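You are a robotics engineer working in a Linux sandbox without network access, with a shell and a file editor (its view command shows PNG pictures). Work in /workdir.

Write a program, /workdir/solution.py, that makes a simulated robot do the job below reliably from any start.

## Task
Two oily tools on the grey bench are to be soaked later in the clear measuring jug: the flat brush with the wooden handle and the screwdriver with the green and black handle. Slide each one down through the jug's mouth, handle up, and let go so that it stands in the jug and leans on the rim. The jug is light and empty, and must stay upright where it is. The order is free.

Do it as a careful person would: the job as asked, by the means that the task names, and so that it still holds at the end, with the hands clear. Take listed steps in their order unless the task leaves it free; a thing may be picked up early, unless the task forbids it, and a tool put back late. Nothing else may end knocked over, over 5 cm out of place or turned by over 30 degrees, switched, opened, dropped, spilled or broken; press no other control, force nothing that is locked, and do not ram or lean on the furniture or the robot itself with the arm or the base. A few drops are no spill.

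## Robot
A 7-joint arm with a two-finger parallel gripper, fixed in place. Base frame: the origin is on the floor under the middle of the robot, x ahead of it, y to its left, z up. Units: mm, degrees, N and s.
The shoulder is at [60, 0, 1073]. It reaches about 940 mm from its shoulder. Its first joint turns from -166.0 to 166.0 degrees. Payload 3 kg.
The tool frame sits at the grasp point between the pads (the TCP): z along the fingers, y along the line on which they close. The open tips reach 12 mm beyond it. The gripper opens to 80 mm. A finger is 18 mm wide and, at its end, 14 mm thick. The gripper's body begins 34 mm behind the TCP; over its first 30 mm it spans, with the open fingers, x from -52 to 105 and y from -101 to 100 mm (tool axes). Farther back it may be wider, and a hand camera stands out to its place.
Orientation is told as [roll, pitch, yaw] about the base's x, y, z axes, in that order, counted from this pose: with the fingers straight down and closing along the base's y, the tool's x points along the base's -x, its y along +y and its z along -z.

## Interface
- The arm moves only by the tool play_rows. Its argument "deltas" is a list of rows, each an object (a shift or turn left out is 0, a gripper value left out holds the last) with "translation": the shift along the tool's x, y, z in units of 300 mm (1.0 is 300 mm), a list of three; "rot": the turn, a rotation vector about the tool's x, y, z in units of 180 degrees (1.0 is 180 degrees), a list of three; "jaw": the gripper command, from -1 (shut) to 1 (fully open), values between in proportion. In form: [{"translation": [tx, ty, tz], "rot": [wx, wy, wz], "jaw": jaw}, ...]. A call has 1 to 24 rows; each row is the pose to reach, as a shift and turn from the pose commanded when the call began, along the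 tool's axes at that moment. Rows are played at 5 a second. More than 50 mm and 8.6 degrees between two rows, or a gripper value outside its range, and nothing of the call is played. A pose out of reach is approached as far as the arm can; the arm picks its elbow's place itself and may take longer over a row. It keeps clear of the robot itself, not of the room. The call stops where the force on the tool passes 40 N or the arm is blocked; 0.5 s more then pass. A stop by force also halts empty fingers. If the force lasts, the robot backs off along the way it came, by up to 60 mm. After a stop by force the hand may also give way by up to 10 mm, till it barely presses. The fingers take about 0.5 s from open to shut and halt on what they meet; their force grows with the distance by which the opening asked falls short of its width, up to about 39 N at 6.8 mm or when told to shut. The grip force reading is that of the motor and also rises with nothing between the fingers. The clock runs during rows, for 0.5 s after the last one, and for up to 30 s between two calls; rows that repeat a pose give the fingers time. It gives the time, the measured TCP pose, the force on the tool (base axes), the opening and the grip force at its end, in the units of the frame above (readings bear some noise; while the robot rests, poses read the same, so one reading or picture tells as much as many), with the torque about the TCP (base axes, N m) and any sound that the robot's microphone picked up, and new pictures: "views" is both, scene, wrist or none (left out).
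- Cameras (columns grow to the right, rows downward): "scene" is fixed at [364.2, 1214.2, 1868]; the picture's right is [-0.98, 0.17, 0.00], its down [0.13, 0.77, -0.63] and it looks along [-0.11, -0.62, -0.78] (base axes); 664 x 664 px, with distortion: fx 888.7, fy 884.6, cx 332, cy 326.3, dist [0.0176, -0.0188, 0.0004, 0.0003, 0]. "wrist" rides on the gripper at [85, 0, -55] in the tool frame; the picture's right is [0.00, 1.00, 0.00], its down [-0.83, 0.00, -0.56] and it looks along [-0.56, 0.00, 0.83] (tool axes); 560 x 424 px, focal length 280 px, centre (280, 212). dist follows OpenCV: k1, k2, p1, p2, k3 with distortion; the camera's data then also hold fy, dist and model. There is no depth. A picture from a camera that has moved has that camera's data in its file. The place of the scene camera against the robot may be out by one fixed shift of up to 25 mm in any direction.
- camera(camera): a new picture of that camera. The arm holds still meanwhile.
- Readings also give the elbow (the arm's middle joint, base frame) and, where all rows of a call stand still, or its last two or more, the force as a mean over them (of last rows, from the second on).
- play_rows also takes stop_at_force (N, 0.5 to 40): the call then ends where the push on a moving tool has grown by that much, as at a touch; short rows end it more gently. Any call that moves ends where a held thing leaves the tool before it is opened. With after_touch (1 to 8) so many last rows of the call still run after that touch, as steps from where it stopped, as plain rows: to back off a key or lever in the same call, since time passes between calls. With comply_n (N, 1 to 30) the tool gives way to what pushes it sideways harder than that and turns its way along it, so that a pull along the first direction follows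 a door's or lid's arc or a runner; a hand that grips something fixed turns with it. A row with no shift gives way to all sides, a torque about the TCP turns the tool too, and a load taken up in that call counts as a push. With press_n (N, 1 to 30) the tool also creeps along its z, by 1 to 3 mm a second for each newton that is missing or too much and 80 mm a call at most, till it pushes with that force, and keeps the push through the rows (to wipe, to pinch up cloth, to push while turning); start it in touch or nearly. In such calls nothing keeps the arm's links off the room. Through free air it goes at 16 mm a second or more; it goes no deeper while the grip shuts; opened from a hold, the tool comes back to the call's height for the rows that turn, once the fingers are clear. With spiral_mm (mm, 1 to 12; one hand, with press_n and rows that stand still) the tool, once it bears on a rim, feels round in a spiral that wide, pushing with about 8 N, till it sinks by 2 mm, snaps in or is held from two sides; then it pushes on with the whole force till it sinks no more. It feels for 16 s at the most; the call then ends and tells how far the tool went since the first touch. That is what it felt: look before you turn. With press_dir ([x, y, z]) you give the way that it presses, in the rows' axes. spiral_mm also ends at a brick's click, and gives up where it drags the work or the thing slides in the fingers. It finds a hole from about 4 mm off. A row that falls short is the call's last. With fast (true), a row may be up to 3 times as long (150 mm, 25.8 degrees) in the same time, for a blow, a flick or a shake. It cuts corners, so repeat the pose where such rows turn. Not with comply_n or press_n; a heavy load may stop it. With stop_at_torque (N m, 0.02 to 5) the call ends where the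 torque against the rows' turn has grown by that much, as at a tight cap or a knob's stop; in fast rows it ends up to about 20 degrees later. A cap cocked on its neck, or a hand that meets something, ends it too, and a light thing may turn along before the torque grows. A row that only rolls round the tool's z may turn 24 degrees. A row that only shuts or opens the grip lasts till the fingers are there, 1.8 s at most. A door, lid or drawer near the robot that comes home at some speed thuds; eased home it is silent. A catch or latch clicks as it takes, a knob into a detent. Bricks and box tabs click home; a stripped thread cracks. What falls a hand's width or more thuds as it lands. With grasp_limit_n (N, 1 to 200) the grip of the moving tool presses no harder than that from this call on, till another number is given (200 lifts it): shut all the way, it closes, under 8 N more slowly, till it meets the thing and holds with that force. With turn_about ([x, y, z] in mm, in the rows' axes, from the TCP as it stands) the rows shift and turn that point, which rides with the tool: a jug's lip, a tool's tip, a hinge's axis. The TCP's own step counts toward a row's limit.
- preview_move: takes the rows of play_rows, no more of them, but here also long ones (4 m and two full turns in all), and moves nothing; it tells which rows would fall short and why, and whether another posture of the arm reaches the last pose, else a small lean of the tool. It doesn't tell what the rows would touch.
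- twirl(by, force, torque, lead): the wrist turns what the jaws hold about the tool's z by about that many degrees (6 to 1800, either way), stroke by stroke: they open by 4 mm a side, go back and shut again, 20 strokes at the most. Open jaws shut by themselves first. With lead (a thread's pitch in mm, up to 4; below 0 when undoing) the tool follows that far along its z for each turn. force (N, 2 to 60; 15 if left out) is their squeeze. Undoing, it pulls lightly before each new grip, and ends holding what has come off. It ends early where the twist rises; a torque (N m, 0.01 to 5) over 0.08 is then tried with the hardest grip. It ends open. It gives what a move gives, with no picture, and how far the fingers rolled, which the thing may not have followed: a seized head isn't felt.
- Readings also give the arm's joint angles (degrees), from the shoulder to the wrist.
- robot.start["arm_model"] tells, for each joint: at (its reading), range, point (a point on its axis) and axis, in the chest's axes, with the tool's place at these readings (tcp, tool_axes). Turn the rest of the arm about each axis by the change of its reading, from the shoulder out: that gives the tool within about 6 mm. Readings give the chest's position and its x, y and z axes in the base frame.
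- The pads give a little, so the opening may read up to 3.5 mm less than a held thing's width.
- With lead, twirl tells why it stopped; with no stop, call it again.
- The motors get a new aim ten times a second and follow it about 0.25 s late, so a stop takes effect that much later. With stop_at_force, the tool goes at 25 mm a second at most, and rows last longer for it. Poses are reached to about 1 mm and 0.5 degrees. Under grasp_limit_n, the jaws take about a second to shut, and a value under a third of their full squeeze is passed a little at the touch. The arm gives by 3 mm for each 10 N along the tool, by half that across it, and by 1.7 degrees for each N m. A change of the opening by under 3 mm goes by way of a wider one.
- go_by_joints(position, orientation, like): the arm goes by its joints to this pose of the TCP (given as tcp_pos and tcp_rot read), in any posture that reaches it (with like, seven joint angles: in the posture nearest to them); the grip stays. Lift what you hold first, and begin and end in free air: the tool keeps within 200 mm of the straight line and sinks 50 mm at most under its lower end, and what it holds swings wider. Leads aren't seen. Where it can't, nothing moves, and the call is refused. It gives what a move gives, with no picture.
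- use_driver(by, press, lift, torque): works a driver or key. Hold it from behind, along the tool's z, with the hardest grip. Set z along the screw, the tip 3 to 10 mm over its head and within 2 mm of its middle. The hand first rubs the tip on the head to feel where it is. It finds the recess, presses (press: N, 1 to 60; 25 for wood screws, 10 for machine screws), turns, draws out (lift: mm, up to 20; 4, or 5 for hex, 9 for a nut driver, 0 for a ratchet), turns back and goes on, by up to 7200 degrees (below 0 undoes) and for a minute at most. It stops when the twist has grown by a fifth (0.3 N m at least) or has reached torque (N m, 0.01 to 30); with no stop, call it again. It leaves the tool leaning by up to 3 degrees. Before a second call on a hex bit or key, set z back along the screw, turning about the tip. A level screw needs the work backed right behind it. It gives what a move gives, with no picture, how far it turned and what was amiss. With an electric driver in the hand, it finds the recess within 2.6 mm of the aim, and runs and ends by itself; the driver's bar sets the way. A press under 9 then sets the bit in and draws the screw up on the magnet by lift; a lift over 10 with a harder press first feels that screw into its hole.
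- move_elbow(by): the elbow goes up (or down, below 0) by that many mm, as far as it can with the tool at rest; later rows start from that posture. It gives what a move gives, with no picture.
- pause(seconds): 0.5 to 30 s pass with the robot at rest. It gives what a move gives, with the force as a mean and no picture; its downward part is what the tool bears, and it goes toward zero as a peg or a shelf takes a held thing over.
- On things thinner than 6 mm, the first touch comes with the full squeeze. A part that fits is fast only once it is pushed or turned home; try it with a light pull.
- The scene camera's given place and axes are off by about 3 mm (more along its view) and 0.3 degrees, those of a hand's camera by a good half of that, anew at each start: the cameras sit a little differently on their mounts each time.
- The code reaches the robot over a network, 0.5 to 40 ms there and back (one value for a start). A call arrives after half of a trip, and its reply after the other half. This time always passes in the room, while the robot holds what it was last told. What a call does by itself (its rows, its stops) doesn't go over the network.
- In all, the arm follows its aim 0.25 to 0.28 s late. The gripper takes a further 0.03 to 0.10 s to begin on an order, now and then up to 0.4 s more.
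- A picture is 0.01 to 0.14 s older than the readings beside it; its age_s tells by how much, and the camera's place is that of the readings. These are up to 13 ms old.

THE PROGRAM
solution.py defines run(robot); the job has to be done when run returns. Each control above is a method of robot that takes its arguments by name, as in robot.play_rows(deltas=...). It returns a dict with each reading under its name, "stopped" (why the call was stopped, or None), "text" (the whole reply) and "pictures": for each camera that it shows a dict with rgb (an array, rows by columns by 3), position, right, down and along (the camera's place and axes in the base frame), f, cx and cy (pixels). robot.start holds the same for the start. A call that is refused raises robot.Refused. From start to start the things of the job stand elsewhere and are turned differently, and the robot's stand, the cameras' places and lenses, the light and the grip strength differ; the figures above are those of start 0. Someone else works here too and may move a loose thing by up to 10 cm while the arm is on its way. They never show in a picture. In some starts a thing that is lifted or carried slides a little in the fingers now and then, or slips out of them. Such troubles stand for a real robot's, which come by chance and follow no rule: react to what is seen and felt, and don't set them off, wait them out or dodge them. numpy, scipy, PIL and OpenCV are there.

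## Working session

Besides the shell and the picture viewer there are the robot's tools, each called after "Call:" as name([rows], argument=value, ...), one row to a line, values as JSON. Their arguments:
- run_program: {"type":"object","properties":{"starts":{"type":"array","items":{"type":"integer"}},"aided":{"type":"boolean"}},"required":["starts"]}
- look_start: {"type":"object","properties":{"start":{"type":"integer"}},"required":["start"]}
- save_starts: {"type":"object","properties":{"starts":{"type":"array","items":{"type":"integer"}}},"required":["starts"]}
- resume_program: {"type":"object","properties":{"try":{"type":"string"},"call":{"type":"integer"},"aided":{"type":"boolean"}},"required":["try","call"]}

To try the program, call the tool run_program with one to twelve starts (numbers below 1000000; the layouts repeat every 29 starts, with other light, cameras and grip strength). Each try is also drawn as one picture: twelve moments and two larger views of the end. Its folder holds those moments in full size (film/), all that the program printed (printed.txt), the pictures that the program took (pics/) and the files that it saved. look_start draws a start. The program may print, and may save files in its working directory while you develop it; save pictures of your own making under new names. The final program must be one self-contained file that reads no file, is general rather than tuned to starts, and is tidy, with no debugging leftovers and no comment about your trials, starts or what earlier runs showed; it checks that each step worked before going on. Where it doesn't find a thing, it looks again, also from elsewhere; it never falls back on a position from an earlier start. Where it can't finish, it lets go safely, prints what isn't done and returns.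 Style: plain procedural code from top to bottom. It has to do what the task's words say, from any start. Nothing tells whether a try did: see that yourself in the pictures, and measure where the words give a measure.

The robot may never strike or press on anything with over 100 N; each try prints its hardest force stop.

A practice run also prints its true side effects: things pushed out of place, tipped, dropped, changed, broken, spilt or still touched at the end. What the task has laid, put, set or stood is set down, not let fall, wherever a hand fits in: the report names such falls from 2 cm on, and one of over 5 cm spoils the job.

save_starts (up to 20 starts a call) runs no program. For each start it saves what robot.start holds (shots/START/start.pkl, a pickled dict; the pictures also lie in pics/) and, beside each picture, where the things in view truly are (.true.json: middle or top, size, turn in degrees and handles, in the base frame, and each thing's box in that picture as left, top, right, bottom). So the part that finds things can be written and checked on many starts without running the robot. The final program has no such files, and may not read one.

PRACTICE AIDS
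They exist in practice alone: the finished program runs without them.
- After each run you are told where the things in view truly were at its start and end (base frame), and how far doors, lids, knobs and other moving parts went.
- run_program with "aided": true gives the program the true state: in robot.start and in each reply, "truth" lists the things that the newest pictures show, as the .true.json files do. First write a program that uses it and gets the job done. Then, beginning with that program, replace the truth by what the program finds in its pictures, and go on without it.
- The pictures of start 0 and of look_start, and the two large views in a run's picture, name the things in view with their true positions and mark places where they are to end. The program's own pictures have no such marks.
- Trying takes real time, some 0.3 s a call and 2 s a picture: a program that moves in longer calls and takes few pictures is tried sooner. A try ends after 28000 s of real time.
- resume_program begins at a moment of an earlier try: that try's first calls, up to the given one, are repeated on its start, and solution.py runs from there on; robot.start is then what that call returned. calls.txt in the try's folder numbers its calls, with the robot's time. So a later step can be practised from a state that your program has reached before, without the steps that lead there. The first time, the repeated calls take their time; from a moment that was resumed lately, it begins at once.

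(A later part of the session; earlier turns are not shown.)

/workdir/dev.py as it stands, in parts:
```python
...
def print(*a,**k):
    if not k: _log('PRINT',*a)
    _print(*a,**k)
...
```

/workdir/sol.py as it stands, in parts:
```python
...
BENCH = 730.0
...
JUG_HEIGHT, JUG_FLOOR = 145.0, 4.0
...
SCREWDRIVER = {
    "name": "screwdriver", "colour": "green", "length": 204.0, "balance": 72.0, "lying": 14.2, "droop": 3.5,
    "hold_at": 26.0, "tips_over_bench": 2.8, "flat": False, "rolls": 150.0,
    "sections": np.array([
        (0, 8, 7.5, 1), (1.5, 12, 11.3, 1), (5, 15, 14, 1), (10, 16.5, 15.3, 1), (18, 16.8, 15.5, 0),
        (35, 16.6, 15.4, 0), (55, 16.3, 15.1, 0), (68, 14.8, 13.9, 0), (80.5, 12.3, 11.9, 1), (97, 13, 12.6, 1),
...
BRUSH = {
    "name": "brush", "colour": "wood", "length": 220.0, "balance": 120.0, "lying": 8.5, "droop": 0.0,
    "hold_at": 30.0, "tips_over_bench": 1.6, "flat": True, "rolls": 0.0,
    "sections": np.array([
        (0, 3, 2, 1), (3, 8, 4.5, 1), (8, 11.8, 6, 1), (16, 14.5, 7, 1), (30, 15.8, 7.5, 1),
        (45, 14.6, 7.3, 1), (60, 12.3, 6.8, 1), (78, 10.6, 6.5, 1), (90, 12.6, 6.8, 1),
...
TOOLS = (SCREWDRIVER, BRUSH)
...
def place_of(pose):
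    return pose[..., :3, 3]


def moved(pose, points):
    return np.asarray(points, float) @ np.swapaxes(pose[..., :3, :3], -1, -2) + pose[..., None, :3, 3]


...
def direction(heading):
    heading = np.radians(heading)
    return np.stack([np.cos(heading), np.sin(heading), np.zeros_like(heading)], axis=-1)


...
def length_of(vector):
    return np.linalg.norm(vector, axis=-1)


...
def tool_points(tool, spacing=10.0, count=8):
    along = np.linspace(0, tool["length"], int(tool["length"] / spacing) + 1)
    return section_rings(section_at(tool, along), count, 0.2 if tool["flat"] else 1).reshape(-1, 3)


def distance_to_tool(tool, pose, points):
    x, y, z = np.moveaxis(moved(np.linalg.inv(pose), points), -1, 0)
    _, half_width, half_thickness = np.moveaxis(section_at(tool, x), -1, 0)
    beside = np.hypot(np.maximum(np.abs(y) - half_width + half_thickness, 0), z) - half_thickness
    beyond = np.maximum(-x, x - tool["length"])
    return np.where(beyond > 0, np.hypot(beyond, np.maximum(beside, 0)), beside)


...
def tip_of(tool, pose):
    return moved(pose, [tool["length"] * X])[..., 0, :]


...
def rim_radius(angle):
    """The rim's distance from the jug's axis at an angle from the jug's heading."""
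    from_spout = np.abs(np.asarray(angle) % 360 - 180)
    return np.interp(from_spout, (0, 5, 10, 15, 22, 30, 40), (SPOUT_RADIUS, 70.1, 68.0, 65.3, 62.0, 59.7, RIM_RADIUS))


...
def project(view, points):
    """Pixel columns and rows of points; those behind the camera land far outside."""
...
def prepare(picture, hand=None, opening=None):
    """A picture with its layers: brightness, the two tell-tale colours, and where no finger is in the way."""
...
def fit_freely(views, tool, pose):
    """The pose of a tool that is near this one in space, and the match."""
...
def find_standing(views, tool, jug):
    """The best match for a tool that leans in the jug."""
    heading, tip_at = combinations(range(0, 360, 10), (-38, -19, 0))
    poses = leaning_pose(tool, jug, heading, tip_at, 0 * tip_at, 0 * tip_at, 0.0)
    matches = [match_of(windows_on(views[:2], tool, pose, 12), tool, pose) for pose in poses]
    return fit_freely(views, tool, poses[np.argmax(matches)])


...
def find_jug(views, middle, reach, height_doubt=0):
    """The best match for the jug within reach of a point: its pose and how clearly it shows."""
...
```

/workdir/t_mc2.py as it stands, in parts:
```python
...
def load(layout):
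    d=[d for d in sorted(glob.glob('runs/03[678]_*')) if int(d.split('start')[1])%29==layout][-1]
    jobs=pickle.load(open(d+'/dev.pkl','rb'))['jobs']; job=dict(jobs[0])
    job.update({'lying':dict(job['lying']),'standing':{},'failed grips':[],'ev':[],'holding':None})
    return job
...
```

Call:
run_program(starts=[517,518,519,520,521,522,523,524,525,526,527,528], aided=false)

```text
start 517: the program ran to its end; ended at 282 s after 163 calls; force stops 0; side effects: none; picture: runs/049_start517/film.png
truly, at the start (base frame, mm): chip brush middle [925.0, 86.0, 738.0], turned 55.0 degrees; measuring jug middle [651.0, 42.0, 802.0], turned -117.0 degrees; cross screwdriver middle [360.0, -257.0, 745.0], turned -121.0 degrees
truly, at the end (base frame, mm): chip brush middle [670.0, 24.0, 837.0], turned 107.0 degrees; measuring jug middle [651.0, 42.0, 802.0], turned -117.0 degrees; cross screwdriver middle [661.0, 59.0, 824.0], turned -165.0 degrees; milled heart middle [690.0, -155.0, 743.0], turned -138.0 degrees; milled heart middle [736.0, -108.0, 743.0], turned -131.0 degrees; parts tray middle [690.0, -153.0, 739.0], turned -134.0 degrees; aluminium blank middle [533.0, -275.0, 771.0], turned -135.0 degrees; aluminium blank middle [568.0, -310.0, 771.0], turned -135.0 degrees; blank rack middle [520.0, -322.0, 741.0], turned -135.0 degrees; aluminium blank middle [473.0, -335.0, 771.0], turned -135.0 degrees
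truly, parts that move: light switch turns from 0 (shut) to 60 (open) degrees: 60 at the start, 60 to 60 on the way, 60 at the end; main switch turns from 0 (shut) to 90 (open) degrees: 90 at the start, 90 to 90 on the way, 90 at the end; vice switch turns from 0 (shut) to 60 (open) degrees: 0 at the start, 0 to 0 on the way, 0 at the end; program switch turns from 0 (shut) to 60 (open) degrees: 0 at the start, 0 to 0 on the way, 0 at the end; table button slides from 0 (shut) to 4 (open) mm: -0 at the start, -0 to -0 on the way, -0 at the end
Both tools stand in the jug.

start 518: the program ran to its end; ended at 393 s after 236 calls; force stops 0; side effects: none; picture: runs/049_start518/film.png
truly, at the start (base frame, mm): chip brush middle [240.0, 305.0, 738.0], turned -110.0 degrees; measuring jug middle [322.0, 533.0, 802.0], turned -138.0 degrees; cross screwdriver middle [666.0, 545.0, 745.0], turned -156.0 degrees
truly, at the end (base frame, mm): chip brush middle [320.0, 507.0, 840.0], turned 75.0 degrees; measuring jug middle [322.0, 533.0, 802.0], turned -138.0 degrees; cross screwdriver middle [336.0, 545.0, 824.0], turned 179.0 degrees; milled heart middle [267.0, 731.0, 743.0], turned 49.0 degrees; milled heart middle [314.0, 778.0, 743.0], turned 42.0 degrees
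Trouble: the brush no longer lies where it lay.
Trouble: the brush slipped out of the fingers.
Both tools stand in the jug.

start 519: the program ran to its end; ended at 471 s after 281 calls; force stops 0; side effects: none; picture: runs/049_start519/film.png
truly, at the start (base frame, mm): chip brush middle [837.0, 267.0, 738.0], turned -90.0 degrees; measuring jug middle [679.0, 74.0, 802.0], turned 68.0 degrees; cross screwdriver middle [374.0, -128.0, 745.0], turned -127.0 degrees
truly, at the end (base frame, mm): chip brush middle [663.0, 100.0, 842.0], turned -75.0 degrees; measuring jug middle [679.0, 74.0, 802.0], turned 68.0 degrees; cross screwdriver middle [684.0, 62.0, 820.0], turned -167.0 degrees; milled heart middle [805.0, -106.0, 743.0], turned -131.0 degrees; milled heart middle [758.0, -153.0, 743.0], turned -138.0 degrees; parts tray middle [759.0, -151.0, 739.0], turned -134.0 degrees; aluminium blank middle [601.0, -273.0, 771.0], turned -135.0 degrees
truly, parts that move: light switch turns from 0 (shut) to 60 (open) degrees: 60 at the start, 60 to 60 on the way, 60 at the end; main switch turns from 0 (shut) to 90 (open) degrees: 90 at the start, 90 to 90 on the way, 90 at the end; vice switch turns from 0 (shut) to 60 (open) degrees: 0 at the start, 0 to 0 on the way, 0 at the end; program switch turns from 0 (shut) to 60 (open) degrees: 0 at the start, 0 to 0 on the way, 0 at the end; table button slides from 0 (shut) to 4 (open) mm: -0 at the start, -0 to -0 on the way, -0 at the end; start button slides from 0 (shut) to 4 (open) mm: -0 at the start, -0 to -0 on the way, -0 at the end; reset button slides from 0 (shut) to 4 (open) mm: -0 at the start, -0 to -0 on the way, -0 at the end
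Trouble: the screwdriver no longer lies where it lay.
Trouble: the screwdriver slipped out of the fingers.
Trouble: the screwdriver slipped out of the fingers.
Trouble: the brush slipped out of the fingers.
Both tools stand in the jug.

start 520: the program ran to its end; ended at 385 s after 222 calls; force stops 0; side effects: none; picture: runs/049_start520/film.png
truly, at the start (base frame, mm): chip brush middle [500.0, 693.0, 738.0], turned -176.0 degrees; measuring jug middle [373.0, 487.0, 802.0], turned 179.0 degrees; cross screwdriver middle [374.0, -74.0, 745.0], turned -150.0 degrees; aluminium blank middle [510.0, 141.0, 771.0], turned -90.0 degrees; aluminium blank middle [510.0, 56.0, 771.0], turned -90.0 degrees; aluminium blank middle [560.0, 141.0, 771.0], turned -90.0 degrees; blank rack middle [535.0, 98.0, 741.0], turned -90.0 degrees; milled heart middle [536.0, 336.0, 743.0], turned -93.0 degrees
truly, at the end (base frame, mm): chip brush middle [359.0, 518.0, 842.0], turned -47.0 degrees; measuring jug middle [373.0, 487.0, 802.0], turned 179.0 degrees; cross screwdriver middle [391.0, 489.0, 824.0], turned -136.0 degrees; milled heart middle [536.0, 402.0, 743.0], turned -86.0 degrees; milled heart middle [536.0, 336.0, 743.0], turned -93.0 degrees; parts tray middle [535.0, 338.0, 739.0], turned -89.0 degrees; aluminium blank middle [510.0, 141.0, 771.0], turned -90.0 degrees
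truly, parts that move: light switch turns from 0 (shut) to 60 (open) degrees: 60 at the start, 60 to 60 on the way, 60 at the end; main switch turns from 0 (shut) to 90 (open) degrees: 90 at the start, 90 to 90 on the way, 90 at the end; vice switch turns from 0 (shut) to 60 (open) degrees: 0 at the start, 0 to 0 on the way, 0 at the end; program switch turns from 0 (shut) to 60 (open) degrees: 0 at the start, 0 to 0 on the way, 0 at the end; table button slides from 0 (shut) to 4 (open) mm: -0 at the start, -0 to -0 on the way, -0 at the end; reset button slides from 0 (shut) to 4 (open) mm: -0 at the start, -0 to -0 on the way, -0 at the end; stop button slides from 0 (shut) to 4 (open) mm: -0 at the start, -0 to -0 on the way, -0 at the end
Trouble: the brush no longer lies where it lay.
Both tools stand in the jug.

start 521: the program ran to its end; ended at 416 s after 249 calls; force stops 0; side effects: none; picture: runs/049_start521/film.png
truly, at the start (base frame, mm): chip brush middle [925.0, 151.0, 738.0], turned -1.0 degrees; measuring jug middle [600.0, 23.0, 802.0], turned 120.0 degrees; cross screwdriver middle [436.0, -268.0, 745.0], turned -141.0 degrees; light switch middle [441.0, -448.0, 782.0], turned to 60.0 degrees (shut 0.0, open 60.0); aluminium blank middle [501.0, -362.0, 771.0], turned -135.0 degrees; vice switch middle [391.0, -497.0, 782.0], turned to 0.0 degrees (shut 0.0, open 60.0); aluminium blank middle [561.0, -302.0, 771.0], turned -135.0 degrees; main switch middle [491.0, -502.0, 795.0], turned to 90.0 degrees (shut 0.0, open 90.0); aluminium blank middle [596.0, -337.0, 771.0], turned -135.0 degrees
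truly, at the end (base frame, mm): chip brush middle [609.0, 51.0, 841.0], turned -90.0 degrees; measuring jug middle [600.0, 24.0, 802.0], turned 120.0 degrees; cross screwdriver middle [611.0, 11.0, 824.0], turned 179.0 degrees; milled heart middle [718.0, -182.0, 743.0], turned -138.0 degrees; milled heart middle [765.0, -135.0, 743.0], turned -131.0 degrees; parts tray middle [718.0, -180.0, 739.0], turned -134.0 degrees; aluminium blank middle [561.0, -302.0, 771.0], turned -135.0 degrees; aluminium blank middle [596.0, -337.0, 771.0], turned -135.0 degrees
truly, parts that move: light switch turns from 0 (shut) to 60 (open) degrees: 60 at the start, 60 to 60 on the way, 60 at the end; vice switch turns from 0 (shut) to 60 (open) degrees: 0 at the start, 0 to 0 on the way, 0 at the end; main switch turns from 0 (shut) to 90 (open) degrees: 90 at the start, 90 to 90 on the way, 90 at the end; program switch turns from 0 (shut) to 60 (open) degrees: 0 at the start, 0 to 0 on the way, 0 at the end; table button slides from 0 (shut) to 4 (open) mm: -0 at the start, -0 to -0 on the way, -0 at the end
Trouble: the brush slipped out of the fingers.
Trouble: the brush slipped out of the fingers.
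Both tools stand in the jug.

start 522: the program ran to its end; ended at 345 s after 201 calls; force stops 0; side effects: none; picture: runs/049_start522/film.png
truly, at the start (base frame, mm): chip brush middle [359.0, 695.0, 738.0], turned 150.0 degrees; measuring jug middle [356.0, 484.0, 802.0], turned 40.0 degrees; cross screwdriver middle [364.0, 178.0, 745.0], turned 22.0 degrees; aluminium blank middle [510.0, 153.0, 771.0], turned -90.0 degrees; aluminium blank middle [560.0, 153.0, 771.0], turned -90.0 degrees; milled heart middle [536.0, 349.0, 743.0], turned -93.0 degrees; parts tray middle [535.0, 351.0, 739.0], turned -89.0 degrees; aluminium blank middle [510.0, 68.0, 771.0], turned -90.0 degrees; milled heart middle [536.0, 415.0, 743.0], turned -86.0 degrees; blank rack middle [535.0, 111.0, 741.0], turned -90.0 degrees
truly, at the end (base frame, mm): chip brush middle [310.0, 497.0, 842.0], turned -30.0 degrees; measuring jug middle [356.0, 484.0, 802.0], turned 40.0 degrees; cross screwdriver middle [348.0, 478.0, 824.0], turned -116.0 degrees; milled heart middle [536.0, 415.0, 743.0], turned -86.0 degrees; milled heart middle [536.0, 349.0, 743.0], turned -93.0 degrees; parts tray middle [535.0, 351.0, 739.0], turned -89.0 degrees; aluminium blank middle [510.0, 153.0, 771.0], turned -90.0 degrees
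truly, parts that move: light switch turns from 0 (shut) to 60 (open) degrees: 60 at the start, 60 to 60 on the way, 60 at the end; vice switch turns from 0 (shut) to 60 (open) degrees: 0 at the start, 0 to 0 on the way, 0 at the end
Trouble: the brush no longer lies where it lay.
Both tools stand in the jug.

start 523: the program ran to its end; ended at 382 s after 222 calls; force stops 0; side effects: none; picture: runs/049_start523/film.png
truly, at the start (base frame, mm): chip brush middle [539.0, 714.0, 738.0], turned -7.0 degrees; measuring jug middle [408.0, 329.0, 802.0], turned -74.0 degrees; cross screwdriver middle [387.0, 96.0, 745.0], turned 66.0 degrees; aluminium blank middle [557.0, 198.0, 771.0], turned -90.0 degrees; aluminium blank middle [557.0, 283.0, 771.0], turned -90.0 degrees; light switch middle [628.0, 45.0, 782.0], turned to 60.0 degrees (shut 0.0, open 60.0); blank rack middle [582.0, 240.0, 741.0], turned -90.0 degrees; vice switch middle [628.0, -25.0, 782.0], turned to 0.0 degrees (shut 0.0, open 60.0); aluminium blank middle [607.0, 283.0, 771.0], turned -90.0 degrees; main switch middle [702.0, 42.0, 795.0], turned to 90.0 degrees (shut 0.0, open 90.0)
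truly, at the end (base frame, mm): chip brush middle [381.0, 348.0, 835.0], turned -40.0 degrees; measuring jug middle [408.0, 329.0, 802.0], turned -74.0 degrees; cross screwdriver middle [406.0, 363.0, 831.0], turned -104.0 degrees; aluminium blank middle [557.0, 283.0, 771.0], turned -90.0 degrees; aluminium blank middle [557.0, 198.0, 771.0], turned -90.0 degrees; aluminium blank middle [607.0, 283.0, 771.0], turned -90.0 degrees; blank rack middle [582.0, 240.0, 741.0], turned -90.0 degrees; milled heart middle [583.0, 478.0, 743.0], turned -93.0 degrees; parts tray middle [582.0, 480.0, 739.0], turned -89.0 degrees; milled heart middle [583.0, 544.0, 743.0], turned -86.0 degrees
truly, parts that move: light switch turns from 0 (shut) to 60 (open) degrees: 60 at the start, 60 to 60 on the way, 60 at the end; vice switch turns from 0 (shut) to 60 (open) degrees: 0 at the start, 0 to 0 on the way, 0 at the end; main switch turns from 0 (shut) to 90 (open) degrees: 90 at the start, 90 to 90 on the way, 90 at the end; program switch turns from 0 (shut) to 60 (open) degrees: 0 at the start, 0 to 0 on the way, 0 at the end; table button slides from 0 (shut) to 4 (open) mm: -0 at the start, -0 to -0 on the way, -0 at the end; reset button slides from 0 (shut) to 4 (open) mm: -0 at the start, -0 to -0 on the way, -0 at the end; stop button slides from 0 (shut) to 4 (open) mm: -0 at the start, -0 to -0 on the way, -0 at the end; start button slides from 0 (shut) to 4 (open) mm: -0 at the start, -0 to -0 on the way, -0 at the end
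Trouble: the screwdriver slipped out of the fingers.
Both tools stand in the jug.

start 524: the program ran to its end; ended at 289 s after 175 calls; force stops 0; side effects: none; picture: runs/049_start524/film.png
truly, at the start (base frame, mm): chip brush middle [481.0, 710.0, 738.0], turned -126.0 degrees; measuring jug middle [301.0, 438.0, 802.0], turned 41.0 degrees; cross screwdriver middle [429.0, -35.0, 745.0], turned -76.0 degrees
truly, at the end (base frame, mm): chip brush middle [281.0, 468.0, 842.0], turned -76.0 degrees; measuring jug middle [301.0, 438.0, 802.0], turned 41.0 degrees; cross screwdriver middle [286.0, 424.0, 824.0], turned 6.0 degrees; milled heart middle [579.0, 378.0, 743.0], turned -93.0 degrees; milled heart middle [579.0, 444.0, 743.0], turned -86.0 degrees; parts tray middle [578.0, 380.0, 739.0], turned -89.0 degrees
truly, parts that move: light switch turns from 0 (shut) to 60 (open) degrees: 60 at the start, 60 to 60 on the way, 60 at the end; vice switch turns from 0 (shut) to 60 (open) degrees: 0 at the start, 0 to 0 on the way, 0 at the end; main switch turns from 0 (shut) to 90 (open) degrees: 90 at the start, 90 to 90 on the way, 90 at the end; program switch turns from 0 (shut) to 60 (open) degrees: 0 at the start, 0 to 0 on the way, 0 at the end; table button slides from 0 (shut) to 4 (open) mm: -0 at the start, -0 to -0 on the way, -0 at the end; reset button slides from 0 (shut) to 4 (open) mm: -0 at the start, -0 to -0 on the way, -0 at the end; stop button slides from 0 (shut) to 4 (open) mm: -0 at the start, -0 to -0 on the way, -0 at the end; start button slides from 0 (shut) to 4 (open) mm: -0 at the start, -0 to -0 on the way, -0 at the end
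Trouble: the brush no longer lies where it lay.
Both tools stand in the jug.

start 525: the program ran to its end; ended at 405 s after 239 calls; force stops 0; side effects: none; picture: runs/049_start525/film.png
truly, at the start (base frame, mm): chip brush middle [928.0, 140.0, 738.0], turned 91.0 degrees; measuring jug middle [550.0, -21.0, 802.0], turned -82.0 degrees; cross screwdriver middle [380.0, -166.0, 745.0], turned 176.0 degrees; aluminium blank middle [468.0, -324.0, 771.0], turned -135.0 degrees; light switch middle [405.0, -412.0, 782.0], turned to 60.0 degrees (shut 0.0, open 60.0); aluminium blank middle [529.0, -263.0, 771.0], turned -135.0 degrees; main switch middle [455.0, -467.0, 795.0], turned to 90.0 degrees (shut 0.0, open 90.0); vice switch middle [356.0, -462.0, 782.0], turned to 0.0 degrees (shut 0.0, open 60.0); aluminium blank middle [564.0, -299.0, 771.0], turned -135.0 degrees
truly, at the end (base frame, mm): chip brush middle [558.0, -29.0, 836.0], turned 146.0 degrees; measuring jug middle [550.0, -21.0, 802.0], turned -82.0 degrees; cross screwdriver middle [570.0, 5.0, 827.0], turned -150.0 degrees; aluminium blank middle [529.0, -263.0, 771.0], turned -135.0 degrees; aluminium blank middle [564.0, -299.0, 771.0], turned -135.0 degrees; milled heart middle [685.0, -143.0, 743.0], turned -138.0 degrees; parts tray middle [686.0, -141.0, 739.0], turned -134.0 degrees; aluminium blank middle [468.0, -324.0, 771.0], turned -135.0 degrees; milled heart middle [732.0, -97.0, 743.0], turned -131.0 degrees; blank rack middle [516.0, -311.0, 741.0], turned -135.0 degrees; light switch middle [405.0, -412.0, 782.0], turned to 60.0 degrees (shut 0.0, open 60.0)
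truly, parts that move: light switch turns from 0 (shut) to 60 (open) degrees: 60 at the start, 60 to 60 on the way, 60 at the end; main switch turns from 0 (shut) to 90 (open) degrees: 90 at the start, 90 to 90 on the way, 90 at the end; vice switch turns from 0 (shut) to 60 (open) degrees: 0 at the start, 0 to 0 on the way, 0 at the end; program switch turns from 0 (shut) to 60 (open) degrees: 0 at the start, 0 to 0 on the way, 0 at the end; table button slides from 0 (shut) to 4 (open) mm: -0 at the start, -0 to -0 on the way, -0 at the end
Trouble: the screwdriver no longer lies where it lay.
Trouble: the screwdriver slipped out of the fingers.
Both tools stand in the jug.

start 526: the program ran to its end; ended at 520 s after 316 calls; force stops 0; side effects: none; picture: runs/049_start526/film.png
truly, at the start (base frame, mm): chip brush middle [514.0, 362.0, 738.0], turned 70.0 degrees; measuring jug middle [584.0, 126.0, 802.0], turned 171.0 degrees; cross screwdriver middle [909.0, -45.0, 745.0], turned -161.0 degrees
truly, at the end (base frame, mm): chip brush middle [624.0, 152.0, 840.0], turned -135.0 degrees; measuring jug middle [583.0, 126.0, 802.0], turned 171.0 degrees; cross screwdriver middle [600.0, 121.0, 824.0], turned 136.0 degrees; milled heart middle [756.0, 345.0, 743.0], turned 4.0 degrees
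truly, parts that move: light switch turns from 0 (shut) to 60 (open) degrees: 60 at the start, 60 to 60 on the way, 60 at the end
Trouble: the screwdriver slipped out of the fingers.
Trouble: the screwdriver slipped out of the fingers.
Trouble: the screwdriver slipped out of the fingers.
Both tools stand in the jug.

start 527: the program ran to its end; ended at 297 s after 165 calls; force stops 0; side effects: none; picture: runs/049_start527/film.png
truly, at the start (base frame, mm): chip brush middle [489.0, 686.0, 738.0], turned -142.0 degrees; measuring jug middle [331.0, 352.0, 802.0], turned -92.0 degrees; cross screwdriver middle [504.0, -45.0, 745.0], turned -176.0 degrees
truly, at the end (base frame, mm): chip brush middle [313.0, 333.0, 841.0], turned 61.0 degrees; measuring jug middle [332.0, 352.0, 802.0], turned -92.0 degrees; cross screwdriver middle [328.0, 368.0, 824.0], turned -28.0 degrees
truly, parts that move: main switch turns from 0 (shut) to 90 (open) degrees: 90 at the start, 90 to 90 on the way, 90 at the end; light switch turns from 0 (shut) to 60 (open) degrees: 60 at the start, 60 to 60 on the way, 60 at the end; vice switch turns from 0 (shut) to 60 (open) degrees: 0 at the start, 0 to 0 on the way, 0 at the end; program switch turns from 0 (shut) to 60 (open) degrees: 0 at the start, 0 to 0 on the way, 0 at the end; table button slides from 0 (shut) to 4 (open) mm: -0 at the start, -0 to -0 on the way, -0 at the end; reset button slides from 0 (shut) to 4 (open) mm: -0 at the start, -0 to -0 on the way, -0 at the end; stop button slides from 0 (shut) to 4 (open) mm: -0 at the start, -0 to -0 on the way, -0 at the end
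Both tools stand in the jug.

start 528: the program ran to its end; ended at 281 s after 163 calls; force stops 0; side effects: none; picture: runs/049_start528/film.png
truly, at the start (base frame, mm): chip brush middle [643.0, 632.0, 738.0], turned 14.0 degrees; measuring jug middle [484.0, 438.0, 802.0], turned -16.0 degrees; cross screwdriver middle [349.0, -123.0, 745.0], turned 99.0 degrees
truly, at the end (base frame, mm): chip brush middle [435.0, 464.0, 840.0], turned -30.0 degrees; measuring jug middle [484.0, 438.0, 802.0], turned -16.0 degrees; cross screwdriver middle [474.0, 444.0, 824.0], turned -118.0 degrees; milled heart middle [636.0, 307.0, 743.0], turned -86.0 degrees; milled heart middle [636.0, 241.0, 743.0], turned -93.0 degrees; parts tray middle [635.0, 243.0, 739.0], turned -89.0 degrees
truly, parts that move: vice switch turns from 0 (shut) to 60 (open) degrees: 0 at the start, 0 to 0 on the way, 0 at the end; light switch turns from 0 (shut) to 60 (open) degrees: 60 at the start, 60 to 60 on the way, 60 at the end; program switch turns from 0 (shut) to 60 (open) degrees: 0 at the start, 0 to 0 on the way, 0 at the end; main switch turns from 0 (shut) to 90 (open) degrees: 90 at the start, 90 to 90 on the way, 90 at the end; table button slides from 0 (shut) to 4 (open) mm: -0 at the start, -0 to -0 on the way, -0 at the end; reset button slides from 0 (shut) to 4 (open) mm: -0 at the start, -0 to -0 on the way, -0 at the end; stop button slides from 0 (shut) to 4 (open) mm: -0 at the start, -0 to -0 on the way, -0 at the end; start button slides from 0 (shut) to 4 (open) mm: -0 at the start, -0 to -0 on the way, -0 at the end
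Both tools stand in the jug.
```

```bash
cd /workdir && python3 - <<'E'
from PIL import Image, ImageDraw
import glob, json, numpy as np, sys
import sol
jug={517:(651,42),519:(679,74),523:(408,329),525:(550,-21)}
rows=[]
for s,(x,y) in jug.items():
    d=f"runs/049_start{s}"
    ws=sorted(glob.glob(d+"/pics/*_wrist.png"))[-4:]
    sc=sorted(glob.glob(d+"/film/*.png"))[-1]
    tiles=[]
    for p in [ws[0],ws[1],ws[3]]:
        im=Image.open(p).convert("RGB"); j=json.load(open(p[:-4]+".json"))
        v={k:(np.array(val) if isinstance(val,list) else val) for k,val in j.items()}
        c=sol.project(v,np.array([[x,y,850.]]))[0]
        tiles.append(im.crop((int(c[0]-100),int(c[1]-100),int(c[0]+100),int(c[1]+100))).resize((360,360),Image.LANCZOS))
    im=Image.open(sc).convert("RGB")
    sj=json.load(open(sorted(glob.glob(d+"/pics/*_scene.json"))[-1]))
    v={k:(np.array(val) if isinstance(val,list) else val) for k,val in sj.items()}
    c=sol.project(v,np.array([[x,y,830.]]))[0]*im.size[0]/664
    r=75*im.size[0]/664
    tiles.append(im.crop((int(c[0]-r),int(c[1]-r),int(c[0]+r),int(c[1]+r))).resize((360,360),Image.LANCZOS))
    row=Image.new("RGB",(1440,360))
    for i,t in enumerate(tiles): row.paste(t,(360*i,0))
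    ImageDraw.Draw(row).text((4,4),str(s),fill=(255,0,0))
    rows.append(row)
out=Image.new("RGB",(1440,360*len(rows)))
for i,r in enumerate(rows): out.paste(r,(0,360*i))
out.save("v/ends049.png")
E
```

```text
(no output)
```

View /workdir/v/ends049.png

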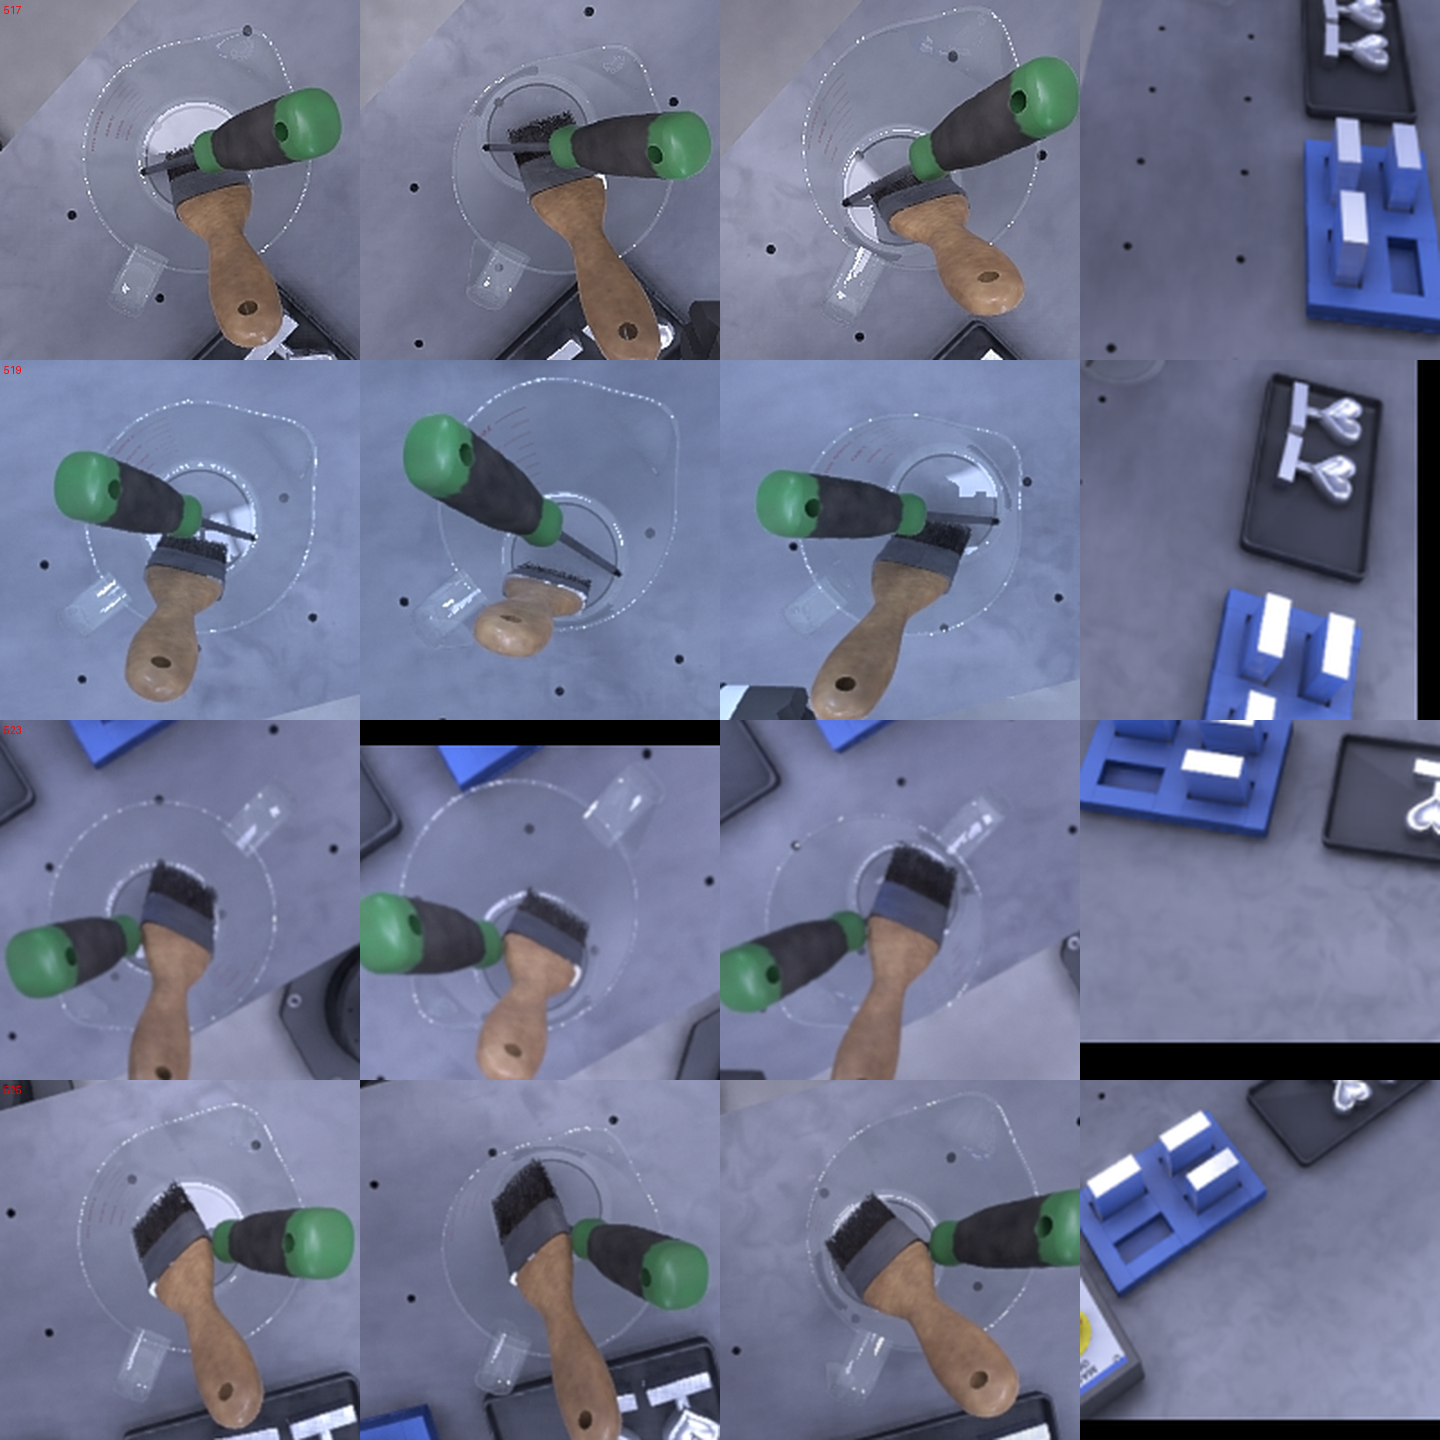

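```bash
cd /workdir && cat > t_rim.py <<'E'
import glob, json, sys, numpy as np
from PIL import Image
from multiprocessing import Pool
import sol
from sol import *
def load(p):
    j=json.load(open(p[:-4]+".json"))
    v={k:(np.array(val) if isinstance(val,list) else val) for k,val in j.items()}
    v["rgb"]=np.array(Image.open(p).convert("RGB"))
    return prepare(v)
def one(d):
    ws=sorted(glob.glob(d+"/pics/*_wrist.png"))[-4:]
    views=[load(p) for p in ws]
    v=views[0]; c=v["position"]+v["along"]*(BENCH-v["position"][2])/v["along"][2]
    jug,cl=find_jug(views,c,330)
    around=np.arange(0,360,1.0)
    rim=moved(jug,(rim_radius(around)[:,None]-1.2)*direction(around)+JUG_HEIGHT*Z)
    out=f"{d[5:]} jug {place_of(jug)[:2].round()} "
    poses={}
    for t in TOOLS:
        p,m=find_standing(views,t,jug)
        p,m=fit_freely(views,t,p)
        poses[t["name"]]=p
        tip=tip_of(t,p)-place_of(jug)
        out+=f"| {t['name'][:5]} m {m:.2f} gap {distance_to_tool(t,p,rim).min():5.1f} lean {np.degrees(np.arccos(-p[2,0])):4.1f} tip r {length_of(tip[:2]):3.0f} z {tip[2]:3.0f} mid {moved(p,[t['length']/2*X])[0].round()} "
    out+=f"| apart {distance_to_tool(BRUSH,poses['brush'],moved(poses['screwdriver'],tool_points(SCREWDRIVER,3,16))).min():.1f}"
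    return out
if __name__=="__main__":
    ds=sorted(sum([glob.glob(f"runs/{r}_start*") for r in sys.argv[1:]],[]))
    with Pool(6) as P:
        for o in P.map(one,ds): print(o)
E
nproc; time python3 t_rim.py 048 049
```

```text
2
048_start505 jug [724.  28.] | screw m 0.92 gap  -1.4 lean 30.3 tip r  42 z   2 mid [725.  37. 820.] | brush m 0.97 gap   1.5 lean 16.0 tip r  10 z  10 mid [764.  28. 846.] | apart 4.6
048_start506 jug [592.  43.] | screw m 0.91 gap  -1.5 lean 29.6 tip r  40 z   1 mid [602.  42. 820.] | brush m 0.95 gap   1.8 lean 15.5 tip r  11 z  10 mid [591.  84. 846.] | apart 8.2
048_start507 jug [516.  77.] | screw m 0.89 gap   1.1 lean 30.6 tip r  40 z   3 mid [525.  86. 821.] | brush m 0.96 gap   1.8 lean 16.0 tip r  11 z  13 mid [496. 112. 849.] | apart 5.1
048_start508 jug [743.  98.] | screw m 0.91 gap  -2.2 lean 29.5 tip r  40 z  -1 mid [753.  97. 818.] | brush m 0.96 gap   0.2 lean 14.5 tip r  15 z   8 mid [749. 140. 845.] | apart 5.3
048_start509 jug [303. 474.] | screw m 0.91 gap  -2.0 lean 29.7 tip r  40 z  -2 mid [305. 485. 817.] | brush m 0.96 gap   0.9 lean 17.8 tip r   5 z   8 mid [265. 484. 843.] | apart 0.4
048_start510 jug [754. -92.] | screw m 0.92 gap   0.4 lean 30.1 tip r  42 z   5 mid [ 757. -100.  823.] | brush m 0.97 gap   2.9 lean 16.5 tip r   8 z  13 mid [788. -71. 848.] | apart 3.9
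048_start511 jug [700.  31.] | screw m 0.91 gap  -2.0 lean 30.1 tip r  41 z   2 mid [710.  30. 820.] | brush m 0.96 gap   0.9 lean 15.1 tip r  13 z  10 mid [715.  70. 846.] | apart 9.0
048_start512 jug [649. 189.] | screw m 0.92 gap  -1.2 lean 29.5 tip r  41 z  -0 mid [651. 198. 819.] | brush m 0.97 gap   0.5 lean 15.2 tip r  13 z   9 mid [688. 177. 845.] | apart 5.9
048_start513 jug [615. 100.] | screw m 0.92 gap   0.0 lean 29.7 tip r  41 z   4 mid [625.  98. 823.] | brush m 0.97 gap   1.9 lean 16.9 tip r   8 z  13 mid [637. 134. 848.] | apart 2.5
048_start514 jug [682. -34.] | screw m 0.91 gap  -1.8 lean 29.6 tip r  40 z   2 mid [694. -35. 820.] | brush m 0.95 gap   1.4 lean 17.9 tip r   6 z  12 mid [676. -73. 846.] | apart 11.5
048_start515 jug [539. 188.] | screw m 0.92 gap  -1.7 lean 29.4 tip r  40 z  -0 mid [548. 185. 818.] | brush m 0.93 gap   0.6 lean 16.3 tip r  10 z   9 mid [551. 227. 845.] | apart 6.2
048_start516 jug [338. 505.] | screw m 0.91 gap   0.9 lean 29.4 tip r  41 z   4 mid [347. 504. 823.] | brush m 0.97 gap   5.3 lean 19.1 tip r   9 z  12 mid [336. 550. 846.] | apart 8.2
049_start517 jug [659.  54.] | screw m 0.91 gap  -2.2 lean 30.0 tip r  41 z   1 mid [668.  58. 820.] | brush m 0.96 gap   1.8 lean 22.9 tip r   9 z  11 mid [672.  22. 842.] | apart -4.4
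049_start518 jug [331. 544.] | screw m 0.92 gap   0.6 lean 29.9 tip r  42 z  -1 mid [340. 547. 817.] | brush m 0.96 gap   0.9 lean 17.8 tip r   7 z   8 mid [317. 507. 842.] | apart -1.4
049_start519 jug [676.  60.] | screw m 0.91 gap  -1.0 lean 29.3 tip r  40 z   1 mid [686.  62. 820.] | brush m 0.96 gap   1.5 lean 14.2 tip r  15 z  10 mid [664. 101. 847.] | apart 9.9
049_start520 jug [387. 488.] | screw m 0.91 gap  -0.5 lean 30.0 tip r  42 z   3 mid [395. 494. 822.] | brush m 0.96 gap   1.7 lean 12.8 tip r  18 z  12 mid [358. 520. 849.] | apart 14.3
049_start521 jug [607.  13.] | screw m 0.91 gap  -1.9 lean 29.8 tip r  41 z   0 mid [617.  14. 819.] | brush m 0.96 gap   1.0 lean 16.1 tip r  10 z   9 mid [608.  54. 845.] | apart 5.4
049_start522 jug [342. 473.] | screw m 0.91 gap  -1.2 lean 29.8 tip r  41 z   3 mid [349. 481. 821.] | brush m 0.96 gap   2.1 lean 14.0 tip r  15 z  12 mid [307. 495. 848.] | apart 13.3
049_start523 jug [404. 344.] | screw m 0.92 gap  -0.0 lean 19.8 tip r   8 z   1 mid [410. 370. 827.] | brush m 0.96 gap   2.2 lean 31.1 tip r  38 z  16 mid [381. 349. 840.] | apart 1.2
049_start524 jug [289. 427.] | screw m 0.90 gap  -1.2 lean 30.1 tip r  41 z   2 mid [280. 424. 820.] | brush m 0.95 gap   1.8 lean 15.1 tip r  12 z  10 mid [280. 467. 847.] | apart 11.0
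049_start525 jug [549.  -7.] | screw m 0.93 gap  -0.8 lean 21.2 tip r  13 z   3 mid [571.   3. 828.] | brush m 0.93 gap   3.1 lean 30.6 tip r  37 z  18 mid [560. -30. 843.] | apart 1.5
049_start526 jug [596. 125.] | screw m 0.92 gap  -0.8 lean 29.9 tip r  41 z   3 mid [603. 118. 821.] | brush m 0.96 gap   2.0 lean 18.2 tip r   5 z  12 mid [623. 153. 846.] | apart 1.4
049_start527 jug [332. 364.] | screw m 0.91 gap  -0.2 lean 29.9 tip r  41 z   4 mid [324. 369. 822.] | brush m 0.96 gap   2.0 lean 16.5 tip r   9 z  12 mid [312. 329. 847.] | apart 6.0
049_start528 jug [470. 440.] | screw m 0.91 gap  -0.6 lean 29.6 tip r  40 z   3 mid [477. 448. 822.] | brush m 0.96 gap   3.3 lean 17.9 tip r   9 z  12 mid [435. 463. 847.] | apart 7.5
real	0m17.639s
user	0m33.566s
sys	0m0.774s
```

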